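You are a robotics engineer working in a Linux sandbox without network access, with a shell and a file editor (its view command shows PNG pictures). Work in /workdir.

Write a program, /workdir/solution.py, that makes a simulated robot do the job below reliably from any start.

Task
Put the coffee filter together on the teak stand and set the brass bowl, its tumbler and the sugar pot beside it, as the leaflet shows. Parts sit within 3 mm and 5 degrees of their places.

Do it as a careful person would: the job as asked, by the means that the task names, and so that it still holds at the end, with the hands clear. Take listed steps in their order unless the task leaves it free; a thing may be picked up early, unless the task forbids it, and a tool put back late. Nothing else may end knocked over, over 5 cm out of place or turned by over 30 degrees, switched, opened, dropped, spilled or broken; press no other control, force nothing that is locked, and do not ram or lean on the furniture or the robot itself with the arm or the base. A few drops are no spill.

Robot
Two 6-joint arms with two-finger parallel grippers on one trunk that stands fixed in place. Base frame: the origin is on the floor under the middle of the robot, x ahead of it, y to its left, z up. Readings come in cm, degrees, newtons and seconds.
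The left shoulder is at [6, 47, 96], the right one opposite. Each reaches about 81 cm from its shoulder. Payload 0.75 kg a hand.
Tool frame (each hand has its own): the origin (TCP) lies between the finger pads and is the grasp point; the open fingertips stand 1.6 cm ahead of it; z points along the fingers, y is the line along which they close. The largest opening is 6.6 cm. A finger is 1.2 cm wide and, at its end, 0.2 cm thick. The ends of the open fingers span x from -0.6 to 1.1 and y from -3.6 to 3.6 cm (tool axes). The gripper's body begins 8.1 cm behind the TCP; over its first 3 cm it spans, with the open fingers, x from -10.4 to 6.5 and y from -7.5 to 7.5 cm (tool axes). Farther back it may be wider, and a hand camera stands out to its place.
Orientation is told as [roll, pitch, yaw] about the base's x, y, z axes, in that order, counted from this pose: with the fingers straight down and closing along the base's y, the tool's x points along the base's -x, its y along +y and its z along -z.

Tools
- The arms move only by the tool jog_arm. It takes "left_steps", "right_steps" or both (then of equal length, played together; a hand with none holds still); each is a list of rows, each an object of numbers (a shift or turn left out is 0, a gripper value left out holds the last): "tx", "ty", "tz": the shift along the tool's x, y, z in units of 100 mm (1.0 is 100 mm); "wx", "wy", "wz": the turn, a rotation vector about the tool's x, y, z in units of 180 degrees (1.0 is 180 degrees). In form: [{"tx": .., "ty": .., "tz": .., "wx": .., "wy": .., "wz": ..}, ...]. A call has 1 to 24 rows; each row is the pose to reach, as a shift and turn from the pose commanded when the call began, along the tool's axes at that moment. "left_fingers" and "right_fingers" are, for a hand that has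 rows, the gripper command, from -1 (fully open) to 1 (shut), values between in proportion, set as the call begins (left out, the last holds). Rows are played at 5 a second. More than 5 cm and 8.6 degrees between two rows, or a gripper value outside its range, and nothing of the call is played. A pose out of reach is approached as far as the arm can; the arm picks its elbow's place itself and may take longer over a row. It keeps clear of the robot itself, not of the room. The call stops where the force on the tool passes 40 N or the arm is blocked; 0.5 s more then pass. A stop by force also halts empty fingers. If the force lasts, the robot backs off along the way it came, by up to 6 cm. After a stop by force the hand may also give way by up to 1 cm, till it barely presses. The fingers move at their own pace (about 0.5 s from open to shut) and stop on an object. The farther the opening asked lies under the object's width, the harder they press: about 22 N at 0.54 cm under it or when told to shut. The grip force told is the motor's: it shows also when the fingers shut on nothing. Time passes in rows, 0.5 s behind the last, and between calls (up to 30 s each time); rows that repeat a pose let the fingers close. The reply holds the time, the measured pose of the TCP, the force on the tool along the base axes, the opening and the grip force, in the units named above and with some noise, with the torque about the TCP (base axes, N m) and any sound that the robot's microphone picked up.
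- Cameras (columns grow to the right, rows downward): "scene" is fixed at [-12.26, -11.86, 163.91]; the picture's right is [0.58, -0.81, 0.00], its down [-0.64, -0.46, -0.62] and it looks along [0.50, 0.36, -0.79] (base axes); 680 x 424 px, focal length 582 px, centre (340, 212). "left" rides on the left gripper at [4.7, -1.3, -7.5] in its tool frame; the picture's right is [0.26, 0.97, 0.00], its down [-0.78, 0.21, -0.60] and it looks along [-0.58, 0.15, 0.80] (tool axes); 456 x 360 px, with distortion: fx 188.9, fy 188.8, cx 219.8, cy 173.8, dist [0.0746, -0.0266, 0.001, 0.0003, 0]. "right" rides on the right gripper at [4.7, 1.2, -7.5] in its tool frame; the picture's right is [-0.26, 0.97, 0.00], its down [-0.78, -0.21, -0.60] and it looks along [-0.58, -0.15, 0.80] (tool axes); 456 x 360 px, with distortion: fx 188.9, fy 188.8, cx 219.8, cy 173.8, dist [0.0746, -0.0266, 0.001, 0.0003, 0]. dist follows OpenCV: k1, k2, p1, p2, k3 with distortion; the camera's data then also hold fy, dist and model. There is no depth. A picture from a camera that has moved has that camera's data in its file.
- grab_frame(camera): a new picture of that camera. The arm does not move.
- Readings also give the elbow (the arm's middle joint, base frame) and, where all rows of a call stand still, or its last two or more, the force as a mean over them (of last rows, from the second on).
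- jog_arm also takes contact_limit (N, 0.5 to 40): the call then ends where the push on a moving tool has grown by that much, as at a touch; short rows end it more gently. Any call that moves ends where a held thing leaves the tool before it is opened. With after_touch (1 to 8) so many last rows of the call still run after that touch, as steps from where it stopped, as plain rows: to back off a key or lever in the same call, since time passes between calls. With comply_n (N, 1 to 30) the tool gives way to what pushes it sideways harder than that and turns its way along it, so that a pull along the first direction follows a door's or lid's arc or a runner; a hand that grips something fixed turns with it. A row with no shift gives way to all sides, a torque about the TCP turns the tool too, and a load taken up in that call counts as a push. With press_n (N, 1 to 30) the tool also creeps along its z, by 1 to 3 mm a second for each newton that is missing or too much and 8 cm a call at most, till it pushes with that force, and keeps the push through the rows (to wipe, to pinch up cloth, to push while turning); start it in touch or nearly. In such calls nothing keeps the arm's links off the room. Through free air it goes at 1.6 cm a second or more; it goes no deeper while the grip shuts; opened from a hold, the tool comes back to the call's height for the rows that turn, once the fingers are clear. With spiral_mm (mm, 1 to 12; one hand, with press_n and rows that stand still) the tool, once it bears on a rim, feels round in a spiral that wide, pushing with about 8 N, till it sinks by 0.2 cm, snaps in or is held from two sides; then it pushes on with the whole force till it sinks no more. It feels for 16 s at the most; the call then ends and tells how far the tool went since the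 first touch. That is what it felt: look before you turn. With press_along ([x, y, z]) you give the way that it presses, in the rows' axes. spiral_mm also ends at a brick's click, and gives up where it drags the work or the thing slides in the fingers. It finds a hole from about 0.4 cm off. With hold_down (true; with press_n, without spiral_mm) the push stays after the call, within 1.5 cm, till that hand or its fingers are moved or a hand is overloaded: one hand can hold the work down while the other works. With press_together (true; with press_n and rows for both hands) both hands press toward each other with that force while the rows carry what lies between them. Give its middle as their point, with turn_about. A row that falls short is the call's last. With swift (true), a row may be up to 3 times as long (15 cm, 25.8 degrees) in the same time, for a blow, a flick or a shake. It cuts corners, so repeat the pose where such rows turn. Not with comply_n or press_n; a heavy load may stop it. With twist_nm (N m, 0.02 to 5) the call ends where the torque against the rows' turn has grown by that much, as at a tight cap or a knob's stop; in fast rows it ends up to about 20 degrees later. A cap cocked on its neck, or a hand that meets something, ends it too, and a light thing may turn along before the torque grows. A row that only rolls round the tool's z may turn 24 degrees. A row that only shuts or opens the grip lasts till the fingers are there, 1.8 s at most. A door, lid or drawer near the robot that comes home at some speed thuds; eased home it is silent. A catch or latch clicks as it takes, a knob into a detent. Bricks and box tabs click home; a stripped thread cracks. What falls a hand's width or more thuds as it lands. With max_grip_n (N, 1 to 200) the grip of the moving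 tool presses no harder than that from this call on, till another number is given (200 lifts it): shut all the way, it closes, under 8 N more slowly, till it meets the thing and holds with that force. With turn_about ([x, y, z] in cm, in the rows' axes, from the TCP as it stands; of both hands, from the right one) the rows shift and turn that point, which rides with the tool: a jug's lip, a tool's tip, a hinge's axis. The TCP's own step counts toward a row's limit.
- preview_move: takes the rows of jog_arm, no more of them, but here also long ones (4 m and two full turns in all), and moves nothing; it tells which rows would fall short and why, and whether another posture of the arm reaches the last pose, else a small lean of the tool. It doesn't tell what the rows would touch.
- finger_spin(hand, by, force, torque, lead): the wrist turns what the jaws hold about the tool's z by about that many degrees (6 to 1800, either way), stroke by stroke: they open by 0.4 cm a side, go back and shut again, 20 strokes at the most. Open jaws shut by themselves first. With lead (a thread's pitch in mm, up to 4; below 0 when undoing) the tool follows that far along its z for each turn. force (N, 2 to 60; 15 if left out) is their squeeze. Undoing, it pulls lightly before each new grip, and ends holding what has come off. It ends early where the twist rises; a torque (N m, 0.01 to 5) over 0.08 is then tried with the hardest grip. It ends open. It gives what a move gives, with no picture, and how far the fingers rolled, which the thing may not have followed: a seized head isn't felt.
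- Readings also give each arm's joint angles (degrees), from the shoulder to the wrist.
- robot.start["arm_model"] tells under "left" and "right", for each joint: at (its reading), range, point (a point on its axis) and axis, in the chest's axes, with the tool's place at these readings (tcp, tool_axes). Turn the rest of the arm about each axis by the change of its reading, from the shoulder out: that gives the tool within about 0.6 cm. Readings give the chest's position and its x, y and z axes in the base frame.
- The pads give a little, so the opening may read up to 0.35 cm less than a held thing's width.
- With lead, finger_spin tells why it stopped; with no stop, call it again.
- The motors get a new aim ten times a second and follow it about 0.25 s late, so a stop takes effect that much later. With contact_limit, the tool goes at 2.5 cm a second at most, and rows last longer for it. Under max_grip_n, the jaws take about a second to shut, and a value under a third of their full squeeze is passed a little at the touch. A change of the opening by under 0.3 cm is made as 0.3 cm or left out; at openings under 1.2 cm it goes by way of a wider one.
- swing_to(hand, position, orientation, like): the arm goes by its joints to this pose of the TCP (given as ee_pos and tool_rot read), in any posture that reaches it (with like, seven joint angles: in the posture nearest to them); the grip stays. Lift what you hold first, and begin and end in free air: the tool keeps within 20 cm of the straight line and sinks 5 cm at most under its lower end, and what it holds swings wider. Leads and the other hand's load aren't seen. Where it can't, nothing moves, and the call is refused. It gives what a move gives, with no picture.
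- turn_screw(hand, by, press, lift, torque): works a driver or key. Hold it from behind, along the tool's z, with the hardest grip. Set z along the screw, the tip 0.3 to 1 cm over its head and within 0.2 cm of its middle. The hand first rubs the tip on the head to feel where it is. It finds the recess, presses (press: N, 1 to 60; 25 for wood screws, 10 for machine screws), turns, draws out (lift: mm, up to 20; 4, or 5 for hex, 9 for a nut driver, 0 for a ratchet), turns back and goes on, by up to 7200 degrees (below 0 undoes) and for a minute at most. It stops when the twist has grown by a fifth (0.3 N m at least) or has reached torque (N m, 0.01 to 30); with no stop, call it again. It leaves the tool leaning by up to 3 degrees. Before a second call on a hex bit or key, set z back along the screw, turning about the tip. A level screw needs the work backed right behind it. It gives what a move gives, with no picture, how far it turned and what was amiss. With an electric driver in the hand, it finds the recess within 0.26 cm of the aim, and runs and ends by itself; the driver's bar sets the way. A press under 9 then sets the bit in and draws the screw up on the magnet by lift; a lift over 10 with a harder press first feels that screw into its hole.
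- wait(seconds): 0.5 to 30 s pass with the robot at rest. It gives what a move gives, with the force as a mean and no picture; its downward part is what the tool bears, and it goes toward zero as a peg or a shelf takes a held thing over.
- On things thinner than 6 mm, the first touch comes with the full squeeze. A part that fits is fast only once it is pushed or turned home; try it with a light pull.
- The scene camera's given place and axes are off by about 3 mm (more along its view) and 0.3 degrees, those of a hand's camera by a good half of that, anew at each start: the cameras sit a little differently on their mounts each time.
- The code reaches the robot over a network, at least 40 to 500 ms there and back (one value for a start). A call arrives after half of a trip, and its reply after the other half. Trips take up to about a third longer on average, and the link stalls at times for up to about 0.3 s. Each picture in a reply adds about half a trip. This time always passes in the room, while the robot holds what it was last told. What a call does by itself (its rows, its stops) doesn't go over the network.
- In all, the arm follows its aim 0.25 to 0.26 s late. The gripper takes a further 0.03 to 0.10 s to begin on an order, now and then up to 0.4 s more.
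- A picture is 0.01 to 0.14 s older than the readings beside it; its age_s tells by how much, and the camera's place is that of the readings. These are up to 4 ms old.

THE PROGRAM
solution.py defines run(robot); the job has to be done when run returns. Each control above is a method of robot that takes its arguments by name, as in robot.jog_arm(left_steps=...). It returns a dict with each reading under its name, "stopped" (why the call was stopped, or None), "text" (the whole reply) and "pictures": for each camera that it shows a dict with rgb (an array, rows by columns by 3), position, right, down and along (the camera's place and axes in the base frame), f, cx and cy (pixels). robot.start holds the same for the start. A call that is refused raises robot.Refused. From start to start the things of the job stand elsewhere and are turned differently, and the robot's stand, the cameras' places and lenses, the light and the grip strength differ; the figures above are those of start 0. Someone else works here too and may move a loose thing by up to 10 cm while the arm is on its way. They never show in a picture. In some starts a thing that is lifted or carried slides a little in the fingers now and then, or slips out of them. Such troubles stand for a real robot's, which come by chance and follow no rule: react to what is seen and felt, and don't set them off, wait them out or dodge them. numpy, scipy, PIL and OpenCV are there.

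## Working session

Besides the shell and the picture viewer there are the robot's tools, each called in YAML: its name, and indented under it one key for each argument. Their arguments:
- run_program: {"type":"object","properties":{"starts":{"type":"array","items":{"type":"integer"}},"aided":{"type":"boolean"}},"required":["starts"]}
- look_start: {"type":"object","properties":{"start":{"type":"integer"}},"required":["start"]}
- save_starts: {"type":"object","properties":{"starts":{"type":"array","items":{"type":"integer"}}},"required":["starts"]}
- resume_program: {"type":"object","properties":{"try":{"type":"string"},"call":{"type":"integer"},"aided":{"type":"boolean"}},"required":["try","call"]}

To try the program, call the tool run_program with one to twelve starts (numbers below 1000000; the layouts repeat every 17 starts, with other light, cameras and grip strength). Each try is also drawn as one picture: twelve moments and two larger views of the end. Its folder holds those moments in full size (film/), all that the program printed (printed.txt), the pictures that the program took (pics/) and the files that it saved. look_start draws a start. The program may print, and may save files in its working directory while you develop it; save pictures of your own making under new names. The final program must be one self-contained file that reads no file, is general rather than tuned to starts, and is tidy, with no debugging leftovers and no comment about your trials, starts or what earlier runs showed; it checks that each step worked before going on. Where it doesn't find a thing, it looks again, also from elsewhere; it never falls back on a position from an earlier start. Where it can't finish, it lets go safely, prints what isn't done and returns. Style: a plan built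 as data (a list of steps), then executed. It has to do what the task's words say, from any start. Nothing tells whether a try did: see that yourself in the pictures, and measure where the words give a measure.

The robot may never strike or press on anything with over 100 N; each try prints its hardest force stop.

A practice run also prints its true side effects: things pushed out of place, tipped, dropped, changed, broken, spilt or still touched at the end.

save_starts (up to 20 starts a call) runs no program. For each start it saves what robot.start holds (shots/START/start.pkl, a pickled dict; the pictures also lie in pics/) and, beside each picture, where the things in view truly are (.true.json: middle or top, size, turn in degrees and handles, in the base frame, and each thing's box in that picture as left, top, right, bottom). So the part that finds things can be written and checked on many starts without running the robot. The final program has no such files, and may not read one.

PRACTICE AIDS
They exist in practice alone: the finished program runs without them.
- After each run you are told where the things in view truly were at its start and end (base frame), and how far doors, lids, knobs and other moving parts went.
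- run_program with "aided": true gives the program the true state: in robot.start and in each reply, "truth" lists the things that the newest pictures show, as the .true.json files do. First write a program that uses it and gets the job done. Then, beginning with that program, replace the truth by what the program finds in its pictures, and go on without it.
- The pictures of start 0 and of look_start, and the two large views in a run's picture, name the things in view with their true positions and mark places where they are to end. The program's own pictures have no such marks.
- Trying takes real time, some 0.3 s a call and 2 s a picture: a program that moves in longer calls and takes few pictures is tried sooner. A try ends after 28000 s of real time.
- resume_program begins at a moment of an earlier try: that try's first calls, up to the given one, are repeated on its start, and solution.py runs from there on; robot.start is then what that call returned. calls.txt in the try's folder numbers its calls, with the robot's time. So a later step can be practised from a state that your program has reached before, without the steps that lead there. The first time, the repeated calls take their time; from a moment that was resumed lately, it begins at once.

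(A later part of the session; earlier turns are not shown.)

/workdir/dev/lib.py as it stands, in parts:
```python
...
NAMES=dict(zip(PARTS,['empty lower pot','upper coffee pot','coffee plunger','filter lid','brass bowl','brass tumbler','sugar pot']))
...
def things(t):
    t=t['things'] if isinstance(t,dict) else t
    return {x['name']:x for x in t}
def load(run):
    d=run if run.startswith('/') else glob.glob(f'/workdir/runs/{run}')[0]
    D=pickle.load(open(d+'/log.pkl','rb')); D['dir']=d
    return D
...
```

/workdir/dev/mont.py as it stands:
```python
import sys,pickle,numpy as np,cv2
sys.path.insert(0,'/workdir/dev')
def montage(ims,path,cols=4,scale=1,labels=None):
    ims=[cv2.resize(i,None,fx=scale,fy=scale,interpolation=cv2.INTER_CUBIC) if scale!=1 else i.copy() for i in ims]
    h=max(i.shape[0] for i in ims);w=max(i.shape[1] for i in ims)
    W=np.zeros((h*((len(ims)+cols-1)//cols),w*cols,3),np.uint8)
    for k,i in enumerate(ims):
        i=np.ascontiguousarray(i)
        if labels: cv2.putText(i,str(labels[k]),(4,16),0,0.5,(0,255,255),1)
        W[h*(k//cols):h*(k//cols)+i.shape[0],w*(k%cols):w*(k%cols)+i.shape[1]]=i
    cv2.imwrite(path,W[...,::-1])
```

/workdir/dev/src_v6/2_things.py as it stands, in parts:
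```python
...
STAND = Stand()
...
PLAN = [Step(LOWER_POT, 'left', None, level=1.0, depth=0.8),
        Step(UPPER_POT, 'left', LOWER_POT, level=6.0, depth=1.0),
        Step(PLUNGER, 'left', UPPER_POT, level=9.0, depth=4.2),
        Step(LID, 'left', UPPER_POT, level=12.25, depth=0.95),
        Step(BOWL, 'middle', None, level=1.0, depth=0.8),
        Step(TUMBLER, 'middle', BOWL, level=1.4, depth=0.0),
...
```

run_program:
  starts: [222,223,224,225,226,227,228,229,230,231,232,233]

```text
start 222: the program ran to its end; ended at 387 s after 283 calls; force stops 0; side effects: none; picture: runs/029_start222/film.png
truly, at the start (base frame, cm): empty lower pot middle [50.0, 36.9, 79.0], turned -80.0 degrees; upper coffee pot middle [37.0, 36.0, 79.6], turned 112.0 degrees; coffee plunger middle [36.0, 27.1, 78.0], turned -99.0 degrees; filter lid middle [38.1, 16.8, 77.3], turned -103.0 degrees; brass bowl middle [50.3, -4.1, 78.0], turned 93.0 degrees; brass tumbler middle [35.9, 7.8, 79.7], turned -91.0 degrees; sugar pot middle [37.2, -0.6, 78.1], turned 15.0 degrees; cucumber round middle [40.8, -14.2, 77.5], turned 52.0 degrees; tomato ketchup bottle flip lid middle [62.5, 20.0, 96.0], turned to -0.0 degrees (shut 0.0, open 150.0); cucumber round middle [40.8, -21.7, 77.5], turned 115.0 degrees; tomato round middle [48.2, -18.0, 77.6], turned 134.0 degrees; teak coffee stand middle [50.5, 17.3, 76.9], turned -90.0 degrees; pale wooden board middle [44.5, -25.5, 76.6], turned -90.0 degrees; cucumber round middle [40.8, -29.2, 77.5], turned -11.0 degrees; tomato ketchup bottle middle [62.5, 20.0, 85.8], turned 82.0 degrees; tomato round middle [48.2, -25.5, 77.6], turned 6.0 degrees
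truly, at the end (base frame, cm): empty lower pot middle [50.4, 27.0, 80.0], turned -119.0 degrees; upper coffee pot middle [50.4, 27.0, 85.6], turned 77.0 degrees; filter lid middle [50.4, 27.0, 89.6], turned -79.0 degrees; brass bowl middle [50.4, 17.3, 79.0], turned -179.0 degrees; brass tumbler middle [50.4, 17.2, 81.1], turned -113.0 degrees; sugar pot middle [50.5, 7.6, 79.1], turned 22.0 degrees; cucumber round middle [40.8, -36.8, 77.5], turned 139.0 degrees; cucumber round middle [40.8, -29.2, 77.5], turned -11.0 degrees; leaflet middle [44.3, 63.5, 89.3], turned -90.0 degrees; tomato round middle [48.2, -32.9, 77.6], turned -83.0 degrees; cucumber round middle [40.8, -21.7, 77.5], turned 115.0 degrees; pale wooden board middle [44.5, -25.5, 76.6], turned -90.0 degrees; tomato round middle [48.2, -25.5, 77.6], turned 6.0 degrees
truly, parts that move: tomato ketchup bottle flip lid turns from 0 (shut) to 150 (open) degrees: -0 at the start, -0 to -0 on the way, -0 at the end; dial turns from 0 (shut) to 355 (open) degrees: 0 at the start, 0 to 0 on the way, 0 at the end; lunch box lid turns from 0 (shut) to 105 (open) degrees: -0 at the start, -0 to -0 on the way, -0 at the end
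All parts are in their places.

start 223: the program ran to its end; ended at 450 s after 315 calls; force stops 0; side effects: none; picture: runs/029_start223/film.png
truly, at the start (base frame, cm): empty lower pot middle [47.0, 36.3, 79.0], turned -94.0 degrees; upper coffee pot middle [39.0, 35.8, 79.6], turned -90.0 degrees; coffee plunger middle [37.7, 27.5, 78.0], turned -72.0 degrees; filter lid middle [32.6, 17.5, 77.3], turned -122.0 degrees; brass bowl middle [48.9, -4.1, 78.0], turned -80.0 degrees; brass tumbler middle [36.9, 6.8, 79.7], turned -6.0 degrees; sugar pot middle [37.1, -1.8, 78.1], turned -24.0 degrees; cucumber round middle [40.8, -14.3, 77.5], turned 52.0 degrees; cucumber round middle [40.8, -21.8, 77.5], turned 115.0 degrees; tomato round middle [48.2, -18.0, 77.6], turned 134.0 degrees; tomato ketchup bottle flip lid middle [62.5, 20.0, 96.0], turned to -0.0 degrees (shut 0.0, open 150.0); pale wooden board middle [44.5, -25.5, 76.6], turned -90.0 degrees; tomato round middle [48.2, -25.5, 77.6], turned 6.0 degrees; cucumber round middle [40.8, -29.2, 77.5], turned -11.0 degrees; dial middle [61.0, 33.0, 80.8], turned to 0.0 degrees (shut 0.0, open 355.0); small steel dip bowl middle [61.2, 0.0, 77.8], turned 90.0 degrees
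truly, at the end (base frame, cm): empty lower pot middle [50.5, 26.9, 80.0], turned 132.0 degrees; upper coffee pot middle [50.5, 26.9, 85.6], turned -134.0 degrees; filter lid middle [50.5, 26.8, 89.6], turned -137.0 degrees; brass bowl middle [50.4, 17.3, 79.0], turned 11.0 degrees; brass tumbler middle [50.5, 17.2, 81.1], turned -27.0 degrees; sugar pot middle [50.4, 7.6, 79.1], turned -16.0 degrees; cucumber round middle [40.8, -36.8, 77.5], turned 139.0 degrees; leaflet middle [44.4, 63.5, 89.3], turned -90.0 degrees; tomato round middle [48.2, -33.0, 77.6], turned -83.0 degrees; cucumber round middle [40.8, -21.8, 77.5], turned 115.0 degrees; pale wooden board middle [44.5, -25.5, 76.6], turned -90.0 degrees; tomato round middle [48.2, -25.5, 77.6], turned 6.0 degrees
truly, parts that move: tomato ketchup bottle flip lid turns from 0 (shut) to 150 (open) degrees: -0 at the start, -0 to -0 on the way, -0 at the end; dial turns from 0 (shut) to 355 (open) degrees: 0 at the start, 0 to 0 on the way, 0 at the end; lunch box lid turns from 0 (shut) to 105 (open) degrees: -0 at the start, -0 to -0 on the way, -0 at the end
Setback: the plunger is not where it was
All parts are in their places.

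start 224: the program ran to its end; ended at 524 s after 304 calls; force stops 0; side effects: none; picture: runs/029_start224/film.png
truly, at the start (base frame, cm): empty lower pot middle [50.2, 36.7, 79.0], turned -81.0 degrees; upper coffee pot middle [39.0, 35.8, 79.6], turned -90.0 degrees; coffee plunger middle [36.8, 26.0, 78.0], turned -170.0 degrees; filter lid middle [39.0, 18.1, 77.3], turned -90.0 degrees; brass bowl middle [50.0, -2.7, 78.0], turned -90.0 degrees; brass tumbler middle [37.0, 9.7, 79.7], turned -80.0 degrees; sugar pot middle [39.4, 0.4, 78.1], turned 96.0 degrees; cucumber round middle [40.8, -14.2, 77.5], turned 52.0 degrees; tomato ketchup bottle flip lid middle [62.5, 20.0, 96.0], turned to -0.0 degrees (shut 0.0, open 150.0); tomato round middle [48.2, -18.0, 77.6], turned 134.0 degrees; cucumber round middle [40.8, -21.7, 77.5], turned 115.0 degrees; dial middle [61.0, 33.0, 80.8], turned to 0.0 degrees (shut 0.0, open 355.0); teak coffee stand middle [50.5, 17.3, 76.9], turned -90.0 degrees; leaflet middle [44.3, 63.5, 89.3], turned -90.0 degrees; kitchen timer middle [61.0, 33.0, 77.7], turned 90.0 degrees; small steel dip bowl middle [61.2, 0.0, 77.8], turned 90.0 degrees
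truly, at the end (base frame, cm): filter lid middle [50.3, 26.8, 89.6], turned -94.0 degrees; brass bowl middle [50.3, 17.3, 79.0], turned -12.0 degrees; brass tumbler middle [50.4, 17.2, 81.1], turned -105.0 degrees; sugar pot middle [50.4, 7.7, 79.1], turned 125.0 degrees; cucumber round middle [40.8, -36.8, 77.5], turned 139.0 degrees; leaflet middle [44.3, 63.5, 89.3], turned -90.0 degrees; cucumber round middle [40.8, -29.2, 77.5], turned -11.0 degrees; tomato round middle [48.2, -32.9, 77.6], turned -83.0 degrees; cucumber round middle [40.8, -21.7, 77.5], turned 115.0 degrees; pale wooden board middle [44.5, -25.5, 76.6], turned -90.0 degrees; tomato round middle [48.2, -25.5, 77.6], turned 6.0 degrees
truly, parts that move: tomato ketchup bottle flip lid turns from 0 (shut) to 150 (open) degrees: -0 at the start, -0 to -0 on the way, -0 at the end; dial turns from 0 (shut) to 355 (open) degrees: 0 at the start, 0 to 0 on the way, 0 at the end; lunch box lid turns from 0 (shut) to 105 (open) degrees: -0 at the start, -0 to -0 on the way, -0 at the end
All parts are in their places.

start 225: the program ran to its end; ended at 512 s after 328 calls; force stops 0; side effects: none; picture: runs/029_start225/film.png
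truly, at the start (base frame, cm): empty lower pot middle [45.0, 21.9, 79.0], turned -83.0 degrees; upper coffee pot middle [30.2, 22.6, 79.6], turned -13.0 degrees; coffee plunger middle [29.7, 12.5, 78.0], turned 10.0 degrees; filter lid middle [33.2, 1.2, 77.3], turned -85.0 degrees; brass bowl middle [45.0, -17.7, 78.0], turned -90.0 degrees; brass tumbler middle [33.6, -8.0, 79.7], turned -96.0 degrees; sugar pot middle [32.6, -18.4, 78.1], turned -46.0 degrees; cucumber round middle [35.8, -29.2, 77.5], turned 52.0 degrees; tomato ketchup bottle flip lid middle [57.5, 5.0, 96.0], turned to -0.0 degrees (shut 0.0, open 150.0); tomato round middle [43.2, -33.0, 77.6], turned 134.0 degrees; cucumber round middle [35.8, -36.7, 77.5], turned 115.0 degrees; teak coffee stand middle [45.5, 2.3, 76.9], turned -90.0 degrees; small steel dip bowl middle [56.2, -15.0, 77.8], turned 90.0 degrees; tomato ketchup bottle middle [57.5, 5.0, 85.8], turned 82.0 degrees; pale wooden board middle [39.5, -40.5, 76.6], turned -90.0 degrees; tomato round middle [43.2, -40.5, 77.6], turned 6.0 degrees
truly, at the end (base frame, cm): empty lower pot middle [45.3, 11.8, 80.0], turned -125.0 degrees; upper coffee pot middle [45.2, 11.8, 85.6], turned -65.0 degrees; filter lid middle [45.3, 11.8, 89.6], turned -86.0 degrees; brass bowl middle [45.4, 2.1, 79.0], turned -98.0 degrees; brass tumbler middle [45.4, 2.0, 81.1], turned -127.0 degrees; sugar pot middle [45.3, -7.4, 79.1], turned -22.0 degrees; leaflet middle [39.5, 48.7, 89.3], turned -89.0 degrees; cucumber round middle [35.8, -44.2, 77.5], turned -11.0 degrees; cucumber round middle [35.8, -36.7, 77.5], turned 115.0 degrees; cucumber round middle [35.8, -51.8, 77.5], turned 139.0 degrees; pale wooden board middle [39.5, -40.5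, 76.6], turned -90.0 degrees; cucumber round middle [35.8, -29.2, 77.5], turned 52.0 degrees; tomato round middle [43.2, -40.5, 77.6], turned 6.0 degrees; tomato round middle [43.2, -48.0, 77.6], turned -83.0 degrees; tomato round middle [43.2, -33.0, 77.6], turned 134.0 degrees
truly, parts that move: tomato ketchup bottle flip lid turns from 0 (shut) to 150 (open) degrees: -0 at the start, -0 to -0 on the way, -0 at the end; dial turns from 0 (shut) to 355 (open) degrees: 0 at the start, 0 to 0 on the way, 0 at the end; lunch box lid turns from 0 (shut) to 105 (open) degrees: -0 at the start, -0 to -0 on the way, -0 at the end
Setback: the left arm was stopped: stopped in row 7 (left hand): the held thing left the tool; the commanded pose is now the measured one
All parts are in their places.

start 226: the program ran to its end; ended at 362 s after 275 calls; force stops 0; side effects: none; picture: runs/029_start226/film.png
truly, at the start (base frame, cm): empty lower pot middle [48.9, 36.2, 79.0], turned -89.0 degrees; upper coffee pot middle [38.3, 35.9, 79.6], turned 3.0 degrees; coffee plunger middle [36.5, 26.5, 78.0], turned 169.0 degrees; filter lid middle [36.4, 18.7, 77.3], turned -93.0 degrees; brass bowl middle [50.0, -2.7, 78.0], turned -90.0 degrees; brass tumbler middle [36.7, 7.1, 79.7], turned -77.0 degrees; sugar pot middle [37.4, -2.6, 78.1], turned -17.0 degrees; cucumber round middle [40.8, -14.3, 77.5], turned 52.0 degrees; cucumber round middle [40.8, -21.8, 77.5], turned 115.0 degrees; tomato round middle [48.2, -18.0, 77.6], turned 134.0 degrees; tomato ketchup bottle flip lid middle [62.5, 20.0, 96.0], turned to -0.0 degrees (shut 0.0, open 150.0); dial middle [61.0, 33.0, 80.8], turned to 0.0 degrees (shut 0.0, open 355.0); pale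 wooden board middle [44.5, -25.5, 76.6], turned -90.0 degrees; tomato round middle [48.2, -25.5, 77.6], turned 6.0 degrees; cucumber round middle [40.8, -29.2, 77.5], turned -11.0 degrees; kitchen timer middle [61.0, 33.0, 77.7], turned 90.0 degrees
truly, at the end (base frame, cm): empty lower pot middle [50.5, 27.0, 80.0], turned -123.0 degrees; upper coffee pot middle [50.6, 27.0, 85.6], turned -41.0 degrees; filter lid middle [50.5, 26.9, 89.6], turned -77.0 degrees; brass bowl middle [50.4, 17.3, 79.0], turned -10.0 degrees; brass tumbler middle [50.4, 17.3, 81.1], turned -97.0 degrees; sugar pot middle [50.5, 7.6, 79.1], turned -8.0 degrees; cucumber round middle [40.8, -36.8, 77.5], turned 139.0 degrees; cucumber round middle [40.8, -29.2, 77.5], turned -11.0 degrees; leaflet middle [44.4, 63.5, 89.3], turned -90.0 degrees; tomato round middle [48.2, -33.0, 77.6], turned -83.0 degrees; cucumber round middle [40.8, -21.8, 77.5], turned 115.0 degrees; pale wooden board middle [44.5, -25.5, 76.6], turned -90.0 degrees; tomato round middle [48.2, -25.5, 77.6], turned 6.0 degrees
truly, parts that move: tomato ketchup bottle flip lid turns from 0 (shut) to 150 (open) degrees: -0 at the start, -0 to -0 on the way, -0 at the end; dial turns from 0 (shut) to 355 (open) degrees: 0 at the start, 0 to 0 on the way, 0 at the end; lunch box lid turns from 0 (shut) to 105 (open) degrees: -0 at the start, -0 to -0 on the way, -0 at the end
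All parts are in their places.

start 227: the program ran to its end; ended at 631 s after 375 calls; force stops 0; side effects: none; picture: runs/029_start227/film.png
truly, at the start (base frame, cm): empty lower pot middle [44.5, 20.8, 79.0], turned -90.0 degrees; upper coffee pot middle [34.1, 20.3, 79.6], turned -86.0 degrees; coffee plunger middle [32.4, 11.0, 78.0], turned -99.0 degrees; filter lid middle [31.8, 1.2, 77.3], turned -98.0 degrees; brass bowl middle [45.2, -18.3, 78.0], turned -90.0 degrees; brass tumbler middle [31.7, -8.8, 79.7], turned -87.0 degrees; sugar pot middle [31.2, -20.6, 78.1], turned -76.0 degrees; cucumber round middle [35.8, -29.3, 77.5], turned 52.0 degrees; tomato ketchup bottle flip lid middle [57.5, 5.0, 96.0], turned to -0.0 degrees (shut 0.0, open 150.0); tomato round middle [43.2, -33.0, 77.6], turned 134.0 degrees; cucumber round middle [35.8, -36.8, 77.5], turned 115.0 degrees; teak coffee stand middle [45.5, 2.3, 76.9], turned -90.0 degrees; tomato ketchup bottle middle [57.5, 5.0, 85.8], turned 82.0 degrees; small steel dip bowl middle [56.2, -15.0, 77.8], turned 90.0 degrees; dial middle [56.0, 18.0, 80.8], turned to 0.0 degrees (shut 0.0, open 355.0); tomato round middle [43.2, -40.5, 77.6], turned 6.0 degrees
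truly, at the end (base frame, cm): empty lower pot middle [45.4, 11.9, 80.0], turned -133.0 degrees; upper coffee pot middle [45.4, 11.9, 85.6], turned -150.0 degrees; filter lid middle [45.4, 11.8, 89.6], turned -112.0 degrees; brass bowl middle [45.5, 2.2, 79.0], turned -56.0 degrees; brass tumbler middle [45.5, 2.2, 81.1], turned -104.0 degrees; sugar pot middle [45.5, -7.4, 79.1], turned -51.0 degrees; leaflet middle [39.4, 48.5, 89.3], turned -90.0 degrees; cucumber round middle [35.8, -44.2, 77.5], turned -11.0 degrees; cucumber round middle [35.8, -36.8, 77.5], turned 115.0 degrees; cucumber round middle [35.8, -51.8, 77.5], turned 139.0 degrees; cucumber round middle [35.8, -29.3, 77.5], turned 52.0 degrees; pale wooden board middle [39.5, -40.5, 76.6], turned -90.0 degrees; tomato round middle [43.2, -40.5, 77.6], turned 6.0 degrees; tomato round middle [43.2, -48.0, 77.6], turned -83.0 degrees; tomato round middle [43.2, -33.0, 77.6], turned 134.0 degrees
truly, parts that move: tomato ketchup bottle flip lid turns from 0 (shut) to 150 (open) degrees: -0 at the start, -0 to -0 on the way, -0 at the end; dial turns from 0 (shut) to 355 (open) degrees: 0 at the start, 0 to 0 on the way, 0 at the end; lunch box lid turns from 0 (shut) to 105 (open) degrees: -0 at the start, -0 to -0 on the way, -0 at the end
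Setback: the brass tumbler cannot be seated as it is held
Setback: the brass tumbler does not sit right
All parts are in their places.

start 228: the program ran to its end; ended at 392 s after 284 calls; force stops 0; side effects: none; picture: runs/029_start228/film.png
truly, at the start (base frame, cm): empty lower pot middle [43.3, 22.5, 79.0], turned -170.0 degrees; upper coffee pot middle [34.0, 20.8, 79.6], turned -90.0 degrees; coffee plunger middle [33.0, 13.3, 78.0], turned -4.0 degrees; filter lid middle [33.6, 3.7, 77.3], turned -83.0 degrees; brass bowl middle [45.7, -18.2, 78.0], turned -93.0 degrees; brass tumbler middle [34.5, -7.3, 79.7], turned -82.0 degrees; sugar pot middle [32.7, -15.9, 78.1], turned 88.0 degrees; tomato ketchup bottle flip lid middle [57.5, 5.0, 96.0], turned to -0.0 degrees (shut 0.0, open 150.0); cucumber round middle [35.8, -29.2, 77.5], turned 52.0 degrees; teak coffee stand middle [45.5, 2.3, 76.9], turned -90.0 degrees; tomato round middle [43.2, -33.0, 77.6], turned 134.0 degrees; small steel dip bowl middle [56.2, -15.0, 77.8], turned 90.0 degrees; tomato ketchup bottle middle [57.5, 5.0, 85.8], turned 82.0 degrees; dial middle [56.0, 18.0, 80.8], turned to 0.0 degrees (shut 0.0, open 355.0); cucumber round middle [35.8, -36.7, 77.5], turned 115.0 degrees; kitchen timer middle [56.0, 18.0, 77.7], turned 90.0 degrees
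truly, at the end (base frame, cm): empty lower pot middle [45.2, 12.0, 80.0], turned 147.0 degrees; upper coffee pot middle [45.2, 12.0, 85.6], turned -132.0 degrees; filter lid middle [45.2, 12.0, 89.6], turned -74.0 degrees; brass bowl middle [45.3, 2.2, 79.0], turned -70.0 degrees; brass tumbler middle [45.5, 2.2, 81.1], turned -111.0 degrees; sugar pot middle [45.4, -7.4, 79.1], turned 114.0 degrees; leaflet middle [39.4, 48.5, 89.3], turned -90.0 degrees; cucumber round middle [35.8, -44.2, 77.5], turned -11.0 degrees; cucumber round middle [35.8, -36.7, 77.5], turned 115.0 degrees; cucumber round middle [35.8, -51.8, 77.5], turned 139.0 degrees; pale wooden board middle [39.5, -40.5, 76.6], turned -90.0 degrees; cucumber round middle [35.8, -29.2, 77.5], turned 52.0 degrees; tomato round middle [43.2, -40.5, 77.6], turned 6.0 degrees; tomato round middle [43.2, -48.0, 77.6], turned -83.0 degrees; tomato round middle [43.2, -33.0, 77.6], turned 134.0 degrees
truly, parts that move: tomato ketchup bottle flip lid turns from 0 (shut) to 150 (open) degrees: -0 at the start, -0 to -0 on the way, -0 at the end; dial turns from 0 (shut) to 355 (open) degrees: 0 at the start, 0 to 0 on the way, 0 at the end; lunch box lid turns from 0 (shut) to 105 (open) degrees: -0 at the start, -0 to -0 on the way, -0 at the end
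All parts are in their places.

start 229: the program ran to its end; ended at 364 s after 261 calls; force stops 0; side effects: none; picture: runs/029_start229/film.png
truly, at the start (base frame, cm): empty lower pot middle [47.1, 31.8, 79.0], turned -94.0 degrees; upper coffee pot middle [34.0, 30.8, 79.6], turned -90.0 degrees; coffee plunger middle [30.5, 22.8, 78.0], turned -33.0 degrees; filter lid middle [33.4, 11.4, 77.3], turned -71.0 degrees; brass bowl middle [45.0, -7.7, 78.0], turned -90.0 degrees; brass tumbler middle [33.8, 0.8, 79.7], turned -84.0 degrees; sugar pot middle [34.7, -7.8, 78.1], turned -156.0 degrees; cucumber round middle [35.8, -19.3, 77.5], turned 52.0 degrees; tomato ketchup bottle flip lid middle [57.5, 15.0, 96.0], turned to -0.0 degrees (shut 0.0, open 150.0); tomato round middle [43.2, -23.0, 77.6], turned 134.0 degrees; cucumber round middle [35.8, -26.8, 77.5], turned 115.0 degrees; small steel dip bowl middle [56.2, -5.0, 77.8], turned 90.0 degrees; teak coffee stand middle [45.5, 12.3, 76.9], turned -90.0 degrees; dial middle [56.0, 28.0, 80.8], turned to 0.0 degrees (shut 0.0, open 355.0); leaflet middle [39.4, 58.5, 89.3], turned -90.0 degrees; tomato ketchup bottle middle [57.5, 15.0, 85.8], turned 82.0 degrees
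truly, at the end (base frame, cm): empty lower pot middle [45.5, 21.8, 80.0], turned -135.0 degrees; upper coffee pot middle [45.5, 21.8, 85.6], turned -131.0 degrees; filter lid middle [45.5, 21.8, 89.6], turned -54.0 degrees; brass bowl middle [45.5, 12.2, 79.0], turned 3.0 degrees; brass tumbler middle [45.5, 12.2, 81.1], turned -104.0 degrees; sugar pot middle [45.5, 2.5, 79.1], turned -134.0 degrees; leaflet middle [39.4, 58.5, 89.3], turned -90.0 degrees; cucumber round middle [35.8, -41.8, 77.5], turned 139.0 degrees; cucumber round middle [35.8, -34.2, 77.5], turned -11.0 degrees; tomato round middle [43.2, -38.0, 77.6], turned -83.0 degrees; cucumber round middle [35.8, -26.8, 77.5], turned 115.0 degrees; pale wooden board middle [39.5, -30.5, 76.6], turned -90.0 degrees; tomato round middle [43.2, -30.5, 77.6], turned 6.0 degrees; cucumber round middle [35.8, -19.3, 77.5], turned 52.0 degrees; tomato round middle [43.2, -23.0, 77.6], turned 134.0 degrees; tomato ketchup bottle flip lid middle [57.5, 15.0, 96.0], turned to -0.0 degrees (shut 0.0, open 150.0)
truly, parts that move: tomato ketchup bottle flip lid turns from 0 (shut) to 150 (open) degrees: -0 at the start, -0 to -0 on the way, -0 at the end; dial turns from 0 (shut) to 355 (open) degrees: 0 at the start, 0 to 0 on the way, 0 at the end; lunch box lid turns from 0 (shut) to 105 (open) degrees: -0 at the start, -0 to -0 on the way, -0 at the end
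All parts are in their places.

start 230: the program ran to its end; ended at 567 s after 308 calls; force stops 0; side effects: none; picture: runs/029_start230/film.png
truly, at the start (base frame, cm): empty lower pot middle [44.5, 30.8, 79.0], turned -90.0 degrees; upper coffee pot middle [30.5, 31.7, 79.6], turned 30.0 degrees; coffee plunger middle [33.1, 21.7, 78.0], turned -99.0 degrees; filter lid middle [31.9, 11.7, 77.3], turned -95.0 degrees; brass bowl middle [45.4, -9.3, 78.0], turned 90.0 degrees; brass tumbler middle [32.6, 1.3, 79.7], turned -83.0 degrees; sugar pot middle [32.2, -11.5, 78.1], turned -175.0 degrees; tomato ketchup bottle flip lid middle [57.5, 15.0, 96.0], turned to -0.0 degrees (shut 0.0, open 150.0); cucumber round middle [35.8, -19.2, 77.5], turned 52.0 degrees; tomato ketchup bottle middle [57.5, 15.0, 85.8], turned 82.0 degrees; dial middle [56.0, 28.0, 80.8], turned to 0.0 degrees (shut 0.0, open 355.0); teak coffee stand middle [45.5, 12.3, 76.9], turned -90.0 degrees; cucumber round middle [35.8, -26.7, 77.5], turned 115.0 degrees; tomato round middle [43.2, -23.0, 77.6], turned 134.0 degrees; kitchen timer middle [56.0, 28.0, 77.7], turned 90.0 degrees; small steel dip bowl middle [56.2, -5.0, 77.8], turned 90.0 degrees
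truly, at the end (base frame, cm): empty lower pot middle [45.5, 21.8, 80.0], turned -132.0 degrees; upper coffee pot middle [45.5, 21.9, 85.6], turned -13.0 degrees; filter lid middle [45.5, 21.8, 89.6], turned -78.0 degrees; brass bowl middle [45.4, 12.3, 79.0], turned 132.0 degrees; brass tumbler middle [45.4, 12.1, 81.1], turned -101.0 degrees; sugar pot middle [45.5, 2.7, 79.1], turned -143.0 degrees; leaflet middle [39.3, 58.5, 89.3], turned -90.0 degrees; cucumber round middle [35.8, -41.8, 77.5], turned 139.0 degrees; cucumber round middle [35.8, -34.2, 77.5], turned -11.0 degrees; tomato round middle [43.2, -38.0, 77.6], turned -83.0 degrees; cucumber round middle [35.8, -26.7, 77.5], turned 115.0 degrees; pale wooden board middle [39.5, -30.5, 76.6], turned -90.0 degrees; tomato round middle [43.2, -30.5, 77.6], turned 6.0 degrees; cucumber round middle [35.8, -19.2, 77.5], turned 52.0 degrees; tomato round middle [43.2, -23.0, 77.6], turned 134.0 degrees; tomato ketchup bottle flip lid middle [57.5, 15.0, 96.0], turned to -0.0 degrees (shut 0.0, open 150.0)
truly, parts that move: tomato ketchup bottle flip lid turns from 0 (shut) to 150 (open) degrees: -0 at the start, -0 to -0 on the way, -0 at the end; dial turns from 0 (shut) to 355 (open) degrees: 0 at the start, 0 to 0 on the way, 0 at the end; lunch box lid turns from 0 (shut) to 105 (open) degrees: -0 at the start, -0 to -0 on the way, -0 at the end
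All parts are in their places.

start 231: the program ran to its end; ended at 406 s after 271 calls; force stops 0; side effects: none; picture: runs/029_start231/film.png
truly, at the start (base frame, cm): empty lower pot middle [50.9, 37.4, 79.0], turned -115.0 degrees; upper coffee pot middle [36.7, 35.3, 79.6], turned 149.0 degrees; coffee plunger middle [36.3, 25.8, 78.0], turned -97.0 degrees; filter lid middle [36.6, 17.7, 77.3], turned 92.0 degrees; brass bowl middle [50.0, -2.7, 78.0], turned -90.0 degrees; brass tumbler middle [36.3, 9.7, 79.7], turned -89.0 degrees; sugar pot middle [35.2, -1.0, 78.1], turned 73.0 degrees; cucumber round middle [40.8, -14.3, 77.5], turned 52.0 degrees; cucumber round middle [40.8, -21.8, 77.5], turned 115.0 degrees; tomato round middle [48.2, -18.0, 77.6], turned 134.0 degrees; tomato ketchup bottle flip lid middle [62.5, 20.0, 96.0], turned to -0.0 degrees (shut 0.0, open 150.0); pale wooden board middle [44.5, -25.5, 76.6], turned -90.0 degrees; tomato round middle [48.2, -25.5, 77.6], turned 6.0 degrees; teak coffee stand middle [50.5, 17.3, 76.9], turned -90.0 degrees; small steel dip bowl middle [61.2, 0.0, 77.8], turned 90.0 degrees; cucumber round middle [40.8, -29.2, 77.5], turned -11.0 degrees
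truly, at the end (base frame, cm): empty lower pot middle [50.4, 26.9, 80.0], turned -151.0 degrees; upper coffee pot middle [50.5, 26.9, 85.6], turned 84.0 degrees; filter lid middle [50.5, 26.9, 89.6], turned 88.0 degrees; brass bowl middle [50.4, 17.2, 79.0], turned -12.0 degrees; brass tumbler middle [50.5, 17.2, 81.1], turned -125.0 degrees; sugar pot middle [50.5, 7.7, 79.1], turned 101.0 degrees; cucumber round middle [40.8, -36.8, 77.5], turned 139.0 degrees; cucumber round middle [40.8, -29.2, 77.5], turned -11.0 degrees; leaflet middle [44.4, 63.5, 89.3], turned -90.0 degrees; tomato round middle [48.2, -33.0, 77.6], turned -83.0 degrees; cucumber round middle [40.8, -21.8, 77.5], turned 115.0 degrees; pale wooden board middle [44.5, -25.5, 76.6], turned -90.0 degrees; tomato round middle [48.2, -25.5, 77.6], turned 6.0 degrees
truly, parts that move: tomato ketchup bottle flip lid turns from 0 (shut) to 150 (open) degrees: -0 at the start, -0 to -0 on the way, -0 at the end; dial turns from 0 (shut) to 355 (open) degrees: 0 at the start, 0 to 0 on the way, 0 at the end; lunch box lid turns from 0 (shut) to 105 (open) degrees: -0 at the start, -0 to -0 on the way, -0 at the end
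All parts are in their places.

start 232: the program ran to its end; ended at 580 s after 313 calls; force stops 0; side effects: none; picture: runs/029_start232/film.png
truly, at the start (base frame, cm): empty lower pot middle [54.1, 21.4, 79.0], turned -89.0 degrees; upper coffee pot middle [44.0, 20.8, 79.6], turned -90.0 degrees; coffee plunger middle [42.0, 10.6, 78.0], turned -98.0 degrees; filter lid middle [44.2, 2.6, 77.3], turned -94.0 degrees; brass bowl middle [55.0, -17.7, 78.0], turned -90.0 degrees; brass tumbler middle [44.3, -5.9, 79.7], turned -85.0 degrees; sugar pot middle [45.0, -16.3, 78.1], turned -171.0 degrees; cucumber round middle [45.8, -29.3, 77.5], turned 52.0 degrees; teak coffee stand middle [55.5, 2.3, 76.9], turned -90.0 degrees; cucumber round middle [45.8, -36.8, 77.5], turned 115.0 degrees; tomato round middle [53.2, -33.0, 77.6], turned 134.0 degrees; tomato ketchup bottle flip lid middle [67.5, 5.0, 96.0], turned to -0.0 degrees (shut 0.0, open 150.0); small steel dip bowl middle [66.2, -15.0, 77.8], turned 90.0 degrees; pale wooden board middle [49.5, -40.5, 76.6], turned -90.0 degrees; tomato ketchup bottle middle [67.5, 5.0, 85.8], turned 82.0 degrees; cucumber round middle [45.8, -44.2, 77.5], turned -11.0 degrees
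truly, at the end (base frame, cm): empty lower pot middle [55.4, 11.9, 80.0], turned -133.0 degrees; upper coffee pot middle [55.4, 11.9, 85.6], turned -126.0 degrees; filter lid middle [55.4, 11.8, 89.6], turned -98.0 degrees; brass bowl middle [55.5, 2.4, 79.0], turned -42.0 degrees; brass tumbler middle [55.6, 2.3, 81.1], turned -61.0 degrees; sugar pot middle [55.4, -7.3, 79.1], turned -161.0 degrees; leaflet middle [49.4, 48.5, 89.3], turned -90.0 degrees; cucumber round middle [45.8, -44.2, 77.5], turned -11.0 degrees; cucumber round middle [45.8, -36.8, 77.5], turned 115.0 degrees; cucumber round middle [45.8, -51.8, 77.5], turned 139.0 degrees; cucumber round middle [45.8, -29.3, 77.5], turned 52.0 degrees; pale wooden board middle [49.5, -40.5, 76.6], turned -90.0 degrees; tomato round middle [53.2, -40.5, 77.6], turned 6.0 degrees; tomato round middle [53.2, -48.0, 77.6], turned -83.0 degrees; tomato round middle [53.2, -33.0, 77.6], turned 134.0 degrees
truly, parts that move: tomato ketchup bottle flip lid turns from 0 (shut) to 150 (open) degrees: -0 at the start, -0 to -0 on the way, -0 at the end; dial turns from 0 (shut) to 355 (open) degrees: 0 at the start, 0 to 0 on the way, 0 at the end; lunch box lid turns from 0 (shut) to 105 (open) degrees: -0 at the start, -0 to -0 on the way, -0 at the end
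All parts are in their places.

start 233: the program ran to its end; ended at 410 s after 270 calls; force stops 0; side effects: none; picture: runs/029_start233/film.png
truly, at the start (base frame, cm): empty lower pot middle [49.4, 36.5, 79.0], turned -102.0 degrees; upper coffee pot middle [36.9, 34.0, 79.6], turned -4.0 degrees; coffee plunger middle [36.6, 25.7, 78.0], turned -156.0 degrees; filter lid middle [37.4, 17.8, 77.3], turned -89.0 degrees; brass bowl middle [50.0, -2.7, 78.0], turned -90.0 degrees; brass tumbler middle [38.3, 8.6, 79.7], turned -73.0 degrees; sugar pot middle [35.8, -5.3, 78.1], turned 43.0 degrees; cucumber round middle [40.8, -14.3, 77.5], turned 52.0 degrees; cucumber round middle [40.8, -21.8, 77.5], turned 115.0 degrees; tomato round middle [48.2, -18.0, 77.6], turned 134.0 degrees; tomato ketchup bottle flip lid middle [62.5, 20.0, 96.0], turned to -0.0 degrees (shut 0.0, open 150.0); teak coffee stand middle [50.5, 17.3, 76.9], turned -90.0 degrees; pale wooden board middle [44.5, -25.5, 76.6], turned -90.0 degrees; small steel dip bowl middle [61.2, 0.0, 77.8], turned 90.0 degrees; tomato round middle [48.2, -25.5, 77.6], turned 6.0 degrees; cucumber round middle [40.8, -29.2, 77.5], turned -11.0 degrees
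truly, at the end (base frame, cm): empty lower pot middle [50.5, 26.9, 80.0], turned -147.0 degrees; upper coffee pot middle [50.5, 26.9, 85.6], turned -59.0 degrees; filter lid middle [50.4, 26.8, 89.6], turned -104.0 degrees; brass bowl middle [50.5, 17.2, 79.0], turned -11.0 degrees; brass tumbler middle [50.6, 17.3, 81.1], turned -112.0 degrees; sugar pot middle [50.6, 7.6, 79.1], turned 71.0 degrees; cucumber round middle [40.8, -36.8, 77.5], turned 139.0 degrees; cucumber round middle [40.8, -29.2, 77.5], turned -11.0 degrees; leaflet middle [44.4, 63.5, 89.3], turned -90.0 degrees; tomato round middle [48.2, -33.0, 77.6], turned -83.0 degrees; cucumber round middle [40.8, -21.8, 77.5], turned 115.0 degrees; pale wooden board middle [44.5, -25.5, 76.6], turned -90.0 degrees; tomato round middle [48.2, -25.5, 77.6], turned 6.0 degrees
truly, parts that move: tomato ketchup bottle flip lid turns from 0 (shut) to 150 (open) degrees: -0 at the start, -0 to -0 on the way, -0 at the end; dial turns from 0 (shut) to 355 (open) degrees: 0 at the start, 0 to 0 on the way, 0 at the end; lunch box lid turns from 0 (shut) to 105 (open) degrees: -0 at the start, -0 to -0 on the way, -0 at the end
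All parts are in their places.
```

run_program:
  starts: [228,225,211,224]
  aided: true

```text
start 228: the program ran to its end; ended at 396 s after 297 calls; force stops 0; side effects: none; picture: runs/030_start228/film.png
truly, at the start (base frame, cm): empty lower pot middle [43.3, 22.5, 79.0], turned -170.0 degrees; upper coffee pot middle [34.0, 20.8, 79.6], turned -90.0 degrees; coffee plunger middle [33.0, 13.3, 78.0], turned -4.0 degrees; filter lid middle [33.6, 3.7, 77.3], turned -83.0 degrees; brass bowl middle [45.7, -18.2, 78.0], turned -93.0 degrees; brass tumbler middle [34.5, -7.3, 79.7], turned -82.0 degrees; sugar pot middle [32.7, -15.9, 78.1], turned 88.0 degrees; tomato ketchup bottle flip lid middle [57.5, 5.0, 96.0], turned to -0.0 degrees (shut 0.0, open 150.0); cucumber round middle [35.8, -29.2, 77.5], turned 52.0 degrees; teak coffee stand middle [45.5, 2.3, 76.9], turned -90.0 degrees; tomato round middle [43.2, -33.0, 77.6], turned 134.0 degrees; small steel dip bowl middle [56.2, -15.0, 77.8], turned 90.0 degrees; tomato ketchup bottle middle [57.5, 5.0, 85.8], turned 82.0 degrees; dial middle [56.0, 18.0, 80.8], turned to 0.0 degrees (shut 0.0, open 355.0); cucumber round middle [35.8, -36.7, 77.5], turned 115.0 degrees; kitchen timer middle [56.0, 18.0, 77.7], turned 90.0 degrees
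truly, at the end (base frame, cm): empty lower pot middle [45.1, 11.9, 80.0], turned 147.0 degrees; upper coffee pot middle [45.1, 11.9, 85.6], turned -133.0 degrees; filter lid middle [45.0, 11.9, 89.6], turned -75.0 degrees; brass bowl middle [45.3, 2.3, 79.0], turned -94.0 degrees; brass tumbler middle [45.4, 2.3, 81.1], turned -109.0 degrees; sugar pot middle [45.3, -7.4, 79.1], turned 114.0 degrees; leaflet middle [39.4, 48.5, 89.3], turned -90.0 degrees; cucumber round middle [35.8, -44.2, 77.5], turned -11.0 degrees; cucumber round middle [35.8, -36.7, 77.5], turned 115.0 degrees; cucumber round middle [35.8, -51.8, 77.5], turned 139.0 degrees; pale wooden board middle [39.5, -40.5, 76.6], turned -90.0 degrees; cucumber round middle [35.8, -29.2, 77.5], turned 52.0 degrees; tomato round middle [43.2, -40.5, 77.6], turned 6.0 degrees; tomato round middle [43.2, -48.0, 77.6], turned -83.0 degrees; tomato round middle [43.2, -33.0, 77.6], turned 134.0 degrees
truly, parts that move: tomato ketchup bottle flip lid turns from 0 (shut) to 150 (open) degrees: -0 at the start, -0 to -0 on the way, -0 at the end; dial turns from 0 (shut) to 355 (open) degrees: 0 at the start, 0 to 0 on the way, 0 at the end; lunch box lid turns from 0 (shut) to 105 (open) degrees: -0 at the start, -0 to -0 on the way, -0 at the end
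All parts are in their places.

start 225: the program ran to its end; ended at 445 s after 311 calls; force stops 0; side effects: none; picture: runs/030_start225/film.png
truly, at the start (base frame, cm): empty lower pot middle [45.0, 21.9, 79.0], turned -83.0 degrees; upper coffee pot middle [30.2, 22.6, 79.6], turned -13.0 degrees; coffee plunger middle [29.7, 12.5, 78.0], turned 10.0 degrees; filter lid middle [33.2, 1.2, 77.3], turned -85.0 degrees; brass bowl middle [45.0, -17.7, 78.0], turned -90.0 degrees; brass tumbler middle [33.6, -8.0, 79.7], turned -96.0 degrees; sugar pot middle [32.6, -18.4, 78.1], turned -46.0 degrees; cucumber round middle [35.8, -29.2, 77.5], turned 52.0 degrees; tomato ketchup bottle flip lid middle [57.5, 5.0, 96.0], turned to -0.0 degrees (shut 0.0, open 150.0); tomato round middle [43.2, -33.0, 77.6], turned 134.0 degrees; cucumber round middle [35.8, -36.7, 77.5], turned 115.0 degrees; teak coffee stand middle [45.5, 2.3, 76.9], turned -90.0 degrees; small steel dip bowl middle [56.2, -15.0, 77.8], turned 90.0 degrees; tomato ketchup bottle middle [57.5, 5.0, 85.8], turned 82.0 degrees; pale wooden board middle [39.5, -40.5, 76.6], turned -90.0 degrees; tomato round middle [43.2, -40.5, 77.6], turned 6.0 degrees
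truly, at the end (base frame, cm): empty lower pot middle [45.5, 11.8, 80.0], turned -125.0 degrees; upper coffee pot middle [45.4, 11.9, 85.6], turned -65.0 degrees; filter lid middle [45.5, 11.8, 89.6], turned -93.0 degrees; brass bowl middle [45.6, 2.4, 79.0], turned -98.0 degrees; brass tumbler middle [45.6, 2.3, 81.1], turned -125.0 degrees; sugar pot middle [45.5, -7.3, 79.1], turned -21.0 degrees; leaflet middle [39.5, 48.7, 89.3], turned -89.0 degrees; cucumber round middle [35.8, -44.2, 77.5], turned -11.0 degrees; cucumber round middle [35.8, -36.7, 77.5], turned 115.0 degrees; cucumber round middle [35.8, -51.8, 77.5], turned 139.0 degrees; pale wooden board middle [39.5, -40.5, 76.6], turned -90.0 degrees; cucumber round middle [35.8, -29.2, 77.5], turned 52.0 degrees; tomato round middle [43.2, -40.5, 77.6], turned 6.0 degrees; tomato round middle [43.2, -48.0, 77.6], turned -83.0 degrees; tomato round middle [43.2, -33.0, 77.6], turned 134.0 degrees
truly, parts that move: tomato ketchup bottle flip lid turns from 0 (shut) to 150 (open) degrees: -0 at the start, -0 to -0 on the way, -0 at the end; dial turns from 0 (shut) to 355 (open) degrees: 0 at the start, 0 to 0 on the way, 0 at the end; lunch box lid turns from 0 (shut) to 105 (open) degrees: -0 at the start, -0 to -0 on the way, -0 at the end
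All parts are in their places.

start 211: the program ran to its end; ended at 491 s after 274 calls; force stops 0; side effects: none; picture: runs/030_start211/film.png
truly, at the start (base frame, cm): empty lower pot middle [43.3, 22.5, 79.0], turned -170.0 degrees; upper coffee pot middle [34.0, 20.8, 79.6], turned -90.0 degrees; coffee plunger middle [33.0, 13.3, 78.0], turned -4.0 degrees; filter lid middle [33.6, 3.7, 77.3], turned -83.0 degrees; brass bowl middle [45.7, -18.2, 78.0], turned -93.0 degrees; brass tumbler middle [34.5, -7.3, 79.7], turned -82.0 degrees; sugar pot middle [32.7, -15.9, 78.1], turned 88.0 degrees; tomato ketchup bottle flip lid middle [57.5, 5.0, 96.0], turned to -0.0 degrees (shut 0.0, open 150.0); cucumber round middle [35.8, -29.2, 77.5], turned 52.0 degrees; teak coffee stand middle [45.5, 2.3, 76.9], turned -90.0 degrees; tomato ketchup bottle middle [57.5, 5.0, 85.8], turned 82.0 degrees; dial middle [56.0, 18.0, 80.8], turned to 0.0 degrees (shut 0.0, open 355.0); tomato round middle [43.2, -33.0, 77.6], turned 134.0 degrees; cucumber round middle [35.8, -36.7, 77.5], turned 115.0 degrees; kitchen timer middle [56.0, 18.0, 77.7], turned 90.0 degrees; small steel dip bowl middle [56.2, -15.0, 77.8], turned 90.0 degrees
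truly, at the end (base frame, cm): empty lower pot middle [45.5, 11.9, 80.0], turned 138.0 degrees; upper coffee pot middle [45.5, 11.9, 85.6], turned -132.0 degrees; filter lid middle [45.5, 11.9, 89.6], turned -64.0 degrees; brass bowl middle [45.5, 2.3, 79.0], turned -70.0 degrees; brass tumbler middle [45.4, 2.3, 81.1], turned -111.0 degrees; sugar pot middle [45.5, -7.3, 79.1], turned 114.0 degrees; leaflet middle [39.4, 48.5, 89.3], turned -90.0 degrees; cucumber round middle [35.8, -44.2, 77.5], turned -11.0 degrees; cucumber round middle [35.8, -36.7, 77.5], turned 115.0 degrees; cucumber round middle [35.8, -51.8, 77.5], turned 139.0 degrees; pale wooden board middle [39.5, -40.5, 76.6], turned -90.0 degrees; cucumber round middle [35.8, -29.2, 77.5], turned 52.0 degrees; tomato round middle [43.2, -40.5, 77.6], turned 6.0 degrees; tomato round middle [43.2, -48.0, 77.6], turned -83.0 degrees; tomato round middle [43.2, -33.0, 77.6], turned 134.0 degrees
truly, parts that move: tomato ketchup bottle flip lid turns from 0 (shut) to 150 (open) degrees: -0 at the start, -0 to -0 on the way, -0 at the end; dial turns from 0 (shut) to 355 (open) degrees: 0 at the start, 0 to 0 on the way, 0 at the end; lunch box lid turns from 0 (shut) to 105 (open) degrees: -0 at the start, -0 to -0 on the way, -0 at the end
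All parts are in their places.

start 224: the program ran to its end; ended at 537 s after 320 calls; force stops 0; side effects: none; picture: runs/030_start224/film.png
truly, at the start (base frame, cm): empty lower pot middle [50.2, 36.7, 79.0], turned -81.0 degrees; upper coffee pot middle [39.0, 35.8, 79.6], turned -90.0 degrees; coffee plunger middle [36.8, 26.0, 78.0], turned -170.0 degrees; filter lid middle [39.0, 18.1, 77.3], turned -90.0 degrees; brass bowl middle [50.0, -2.7, 78.0], turned -90.0 degrees; brass tumbler middle [37.0, 9.7, 79.7], turned -80.0 degrees; sugar pot middle [39.4, 0.4, 78.1], turned 96.0 degrees; cucumber round middle [40.8, -14.2, 77.5], turned 52.0 degrees; tomato ketchup bottle flip lid middle [62.5, 20.0, 96.0], turned to -0.0 degrees (shut 0.0, open 150.0); tomato round middle [48.2, -18.0, 77.6], turned 134.0 degrees; cucumber round middle [40.8, -21.7, 77.5], turned 115.0 degrees; dial middle [61.0, 33.0, 80.8], turned to 0.0 degrees (shut 0.0, open 355.0); teak coffee stand middle [50.5, 17.3, 76.9], turned -90.0 degrees; leaflet middle [44.3, 63.5, 89.3], turned -90.0 degrees; kitchen timer middle [61.0, 33.0, 77.7], turned 90.0 degrees; small steel dip bowl middle [61.2, 0.0, 77.8], turned 90.0 degrees
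truly, at the end (base frame, cm): filter lid middle [50.5, 26.9, 89.6], turned -62.0 degrees; brass bowl middle [50.4, 17.3, 79.0], turned -10.0 degrees; brass tumbler middle [50.5, 17.2, 81.1], turned -116.0 degrees; sugar pot middle [50.4, 7.8, 79.1], turned 125.0 degrees; cucumber round middle [40.8, -36.8, 77.5], turned 139.0 degrees; leaflet middle [44.3, 63.5, 89.3], turned -90.0 degrees; cucumber round middle [40.8, -29.2, 77.5], turned -11.0 degrees; tomato round middle [48.2, -32.9, 77.6], turned -83.0 degrees; cucumber round middle [40.8, -21.7, 77.5], turned 115.0 degrees; pale wooden board middle [44.5, -25.5, 76.6], turned -90.0 degrees; tomato round middle [48.2, -25.5, 77.6], turned 6.0 degrees
truly, parts that move: tomato ketchup bottle flip lid turns from 0 (shut) to 150 (open) degrees: -0 at the start, -0 to -0 on the way, -0 at the end; dial turns from 0 (shut) to 355 (open) degrees: 0 at the start, 0 to 0 on the way, 0 at the end; lunch box lid turns from 0 (shut) to 105 (open) degrees: -0 at the start, -0 to -0 on the way, -0 at the end
All parts are in their places.
```

```bash
cd /workdir/dev; export OMP_NUM_THREADS=1 OPENBLAS_NUM_THREADS=1; cat > sm.py <<'EOF'
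"""python sm.py RUN...: true moves of the stand, and the parts' final offsets from it"""
from lib import *
for d in sorted(sum((glob.glob(f'/workdir/runs/{p}') for p in sys.argv[1:]),[])):
    D=load(d); last=dict(things(D['start']['truth'])); S0=None; ev=[]; N='teak coffee stand'
    for i,(n,kw,r) in enumerate(D['calls'],1):
        t=things(r.get('truth') or [])
        if N in t:
            if N in last and (t[N]['centre']!=last[N]['centre'] or t[N]['yaw']!=last[N]['yaw']): ev.append(f"{i}:{t[N]['centre'][:2]}{t[N]['yaw']:.0f}")
        last.update(t)
    S=np.array(last[N]['centre']); print(d[-12:],' '.join(ev),'end',S[:2],last[N]['yaw'])
    print('    ',*[np.round(np.array(last[NAMES[s.part]]['centre'])[:2]-S[:2]-[0,STAND.recesses[s.recess][0]],2) for s in PLAN])
EOF
python sm.py '030_*'
```

```text
030_start211  end [45.5  2.3] -90.0
     [0. 0.] [0. 0.] [-0.1  0. ] [0. 0.] [0. 0.] [-0.1  0. ] [0. 0.]
030_start224  end [50.5 17.3] -90.0
     [ 0.1 -0.1] [ 0.  -0.1] [ 0.1 -0.1] [ 0. -0.] [-0.1  0. ] [ 0.  -0.1] [-0.1  0.1]
030_start225  end [45.5  2.3] -90.0
     [ 0.  -0.1] [-0.1  0. ] [-0.1  0. ] [ 0.  -0.1] [0.1 0.1] [0.1 0. ] [0. 0.]
030_start228 47:[45.3, 2.4]-89 275:[45.3, 2.3]-89 end [45.3  2.3] -89.0
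     [-0.2  0. ] [-0.2  0. ] [-0.2  0. ] [-0.3  0. ] [0. 0.] [0.1 0. ] [ 0.  -0.1]
```

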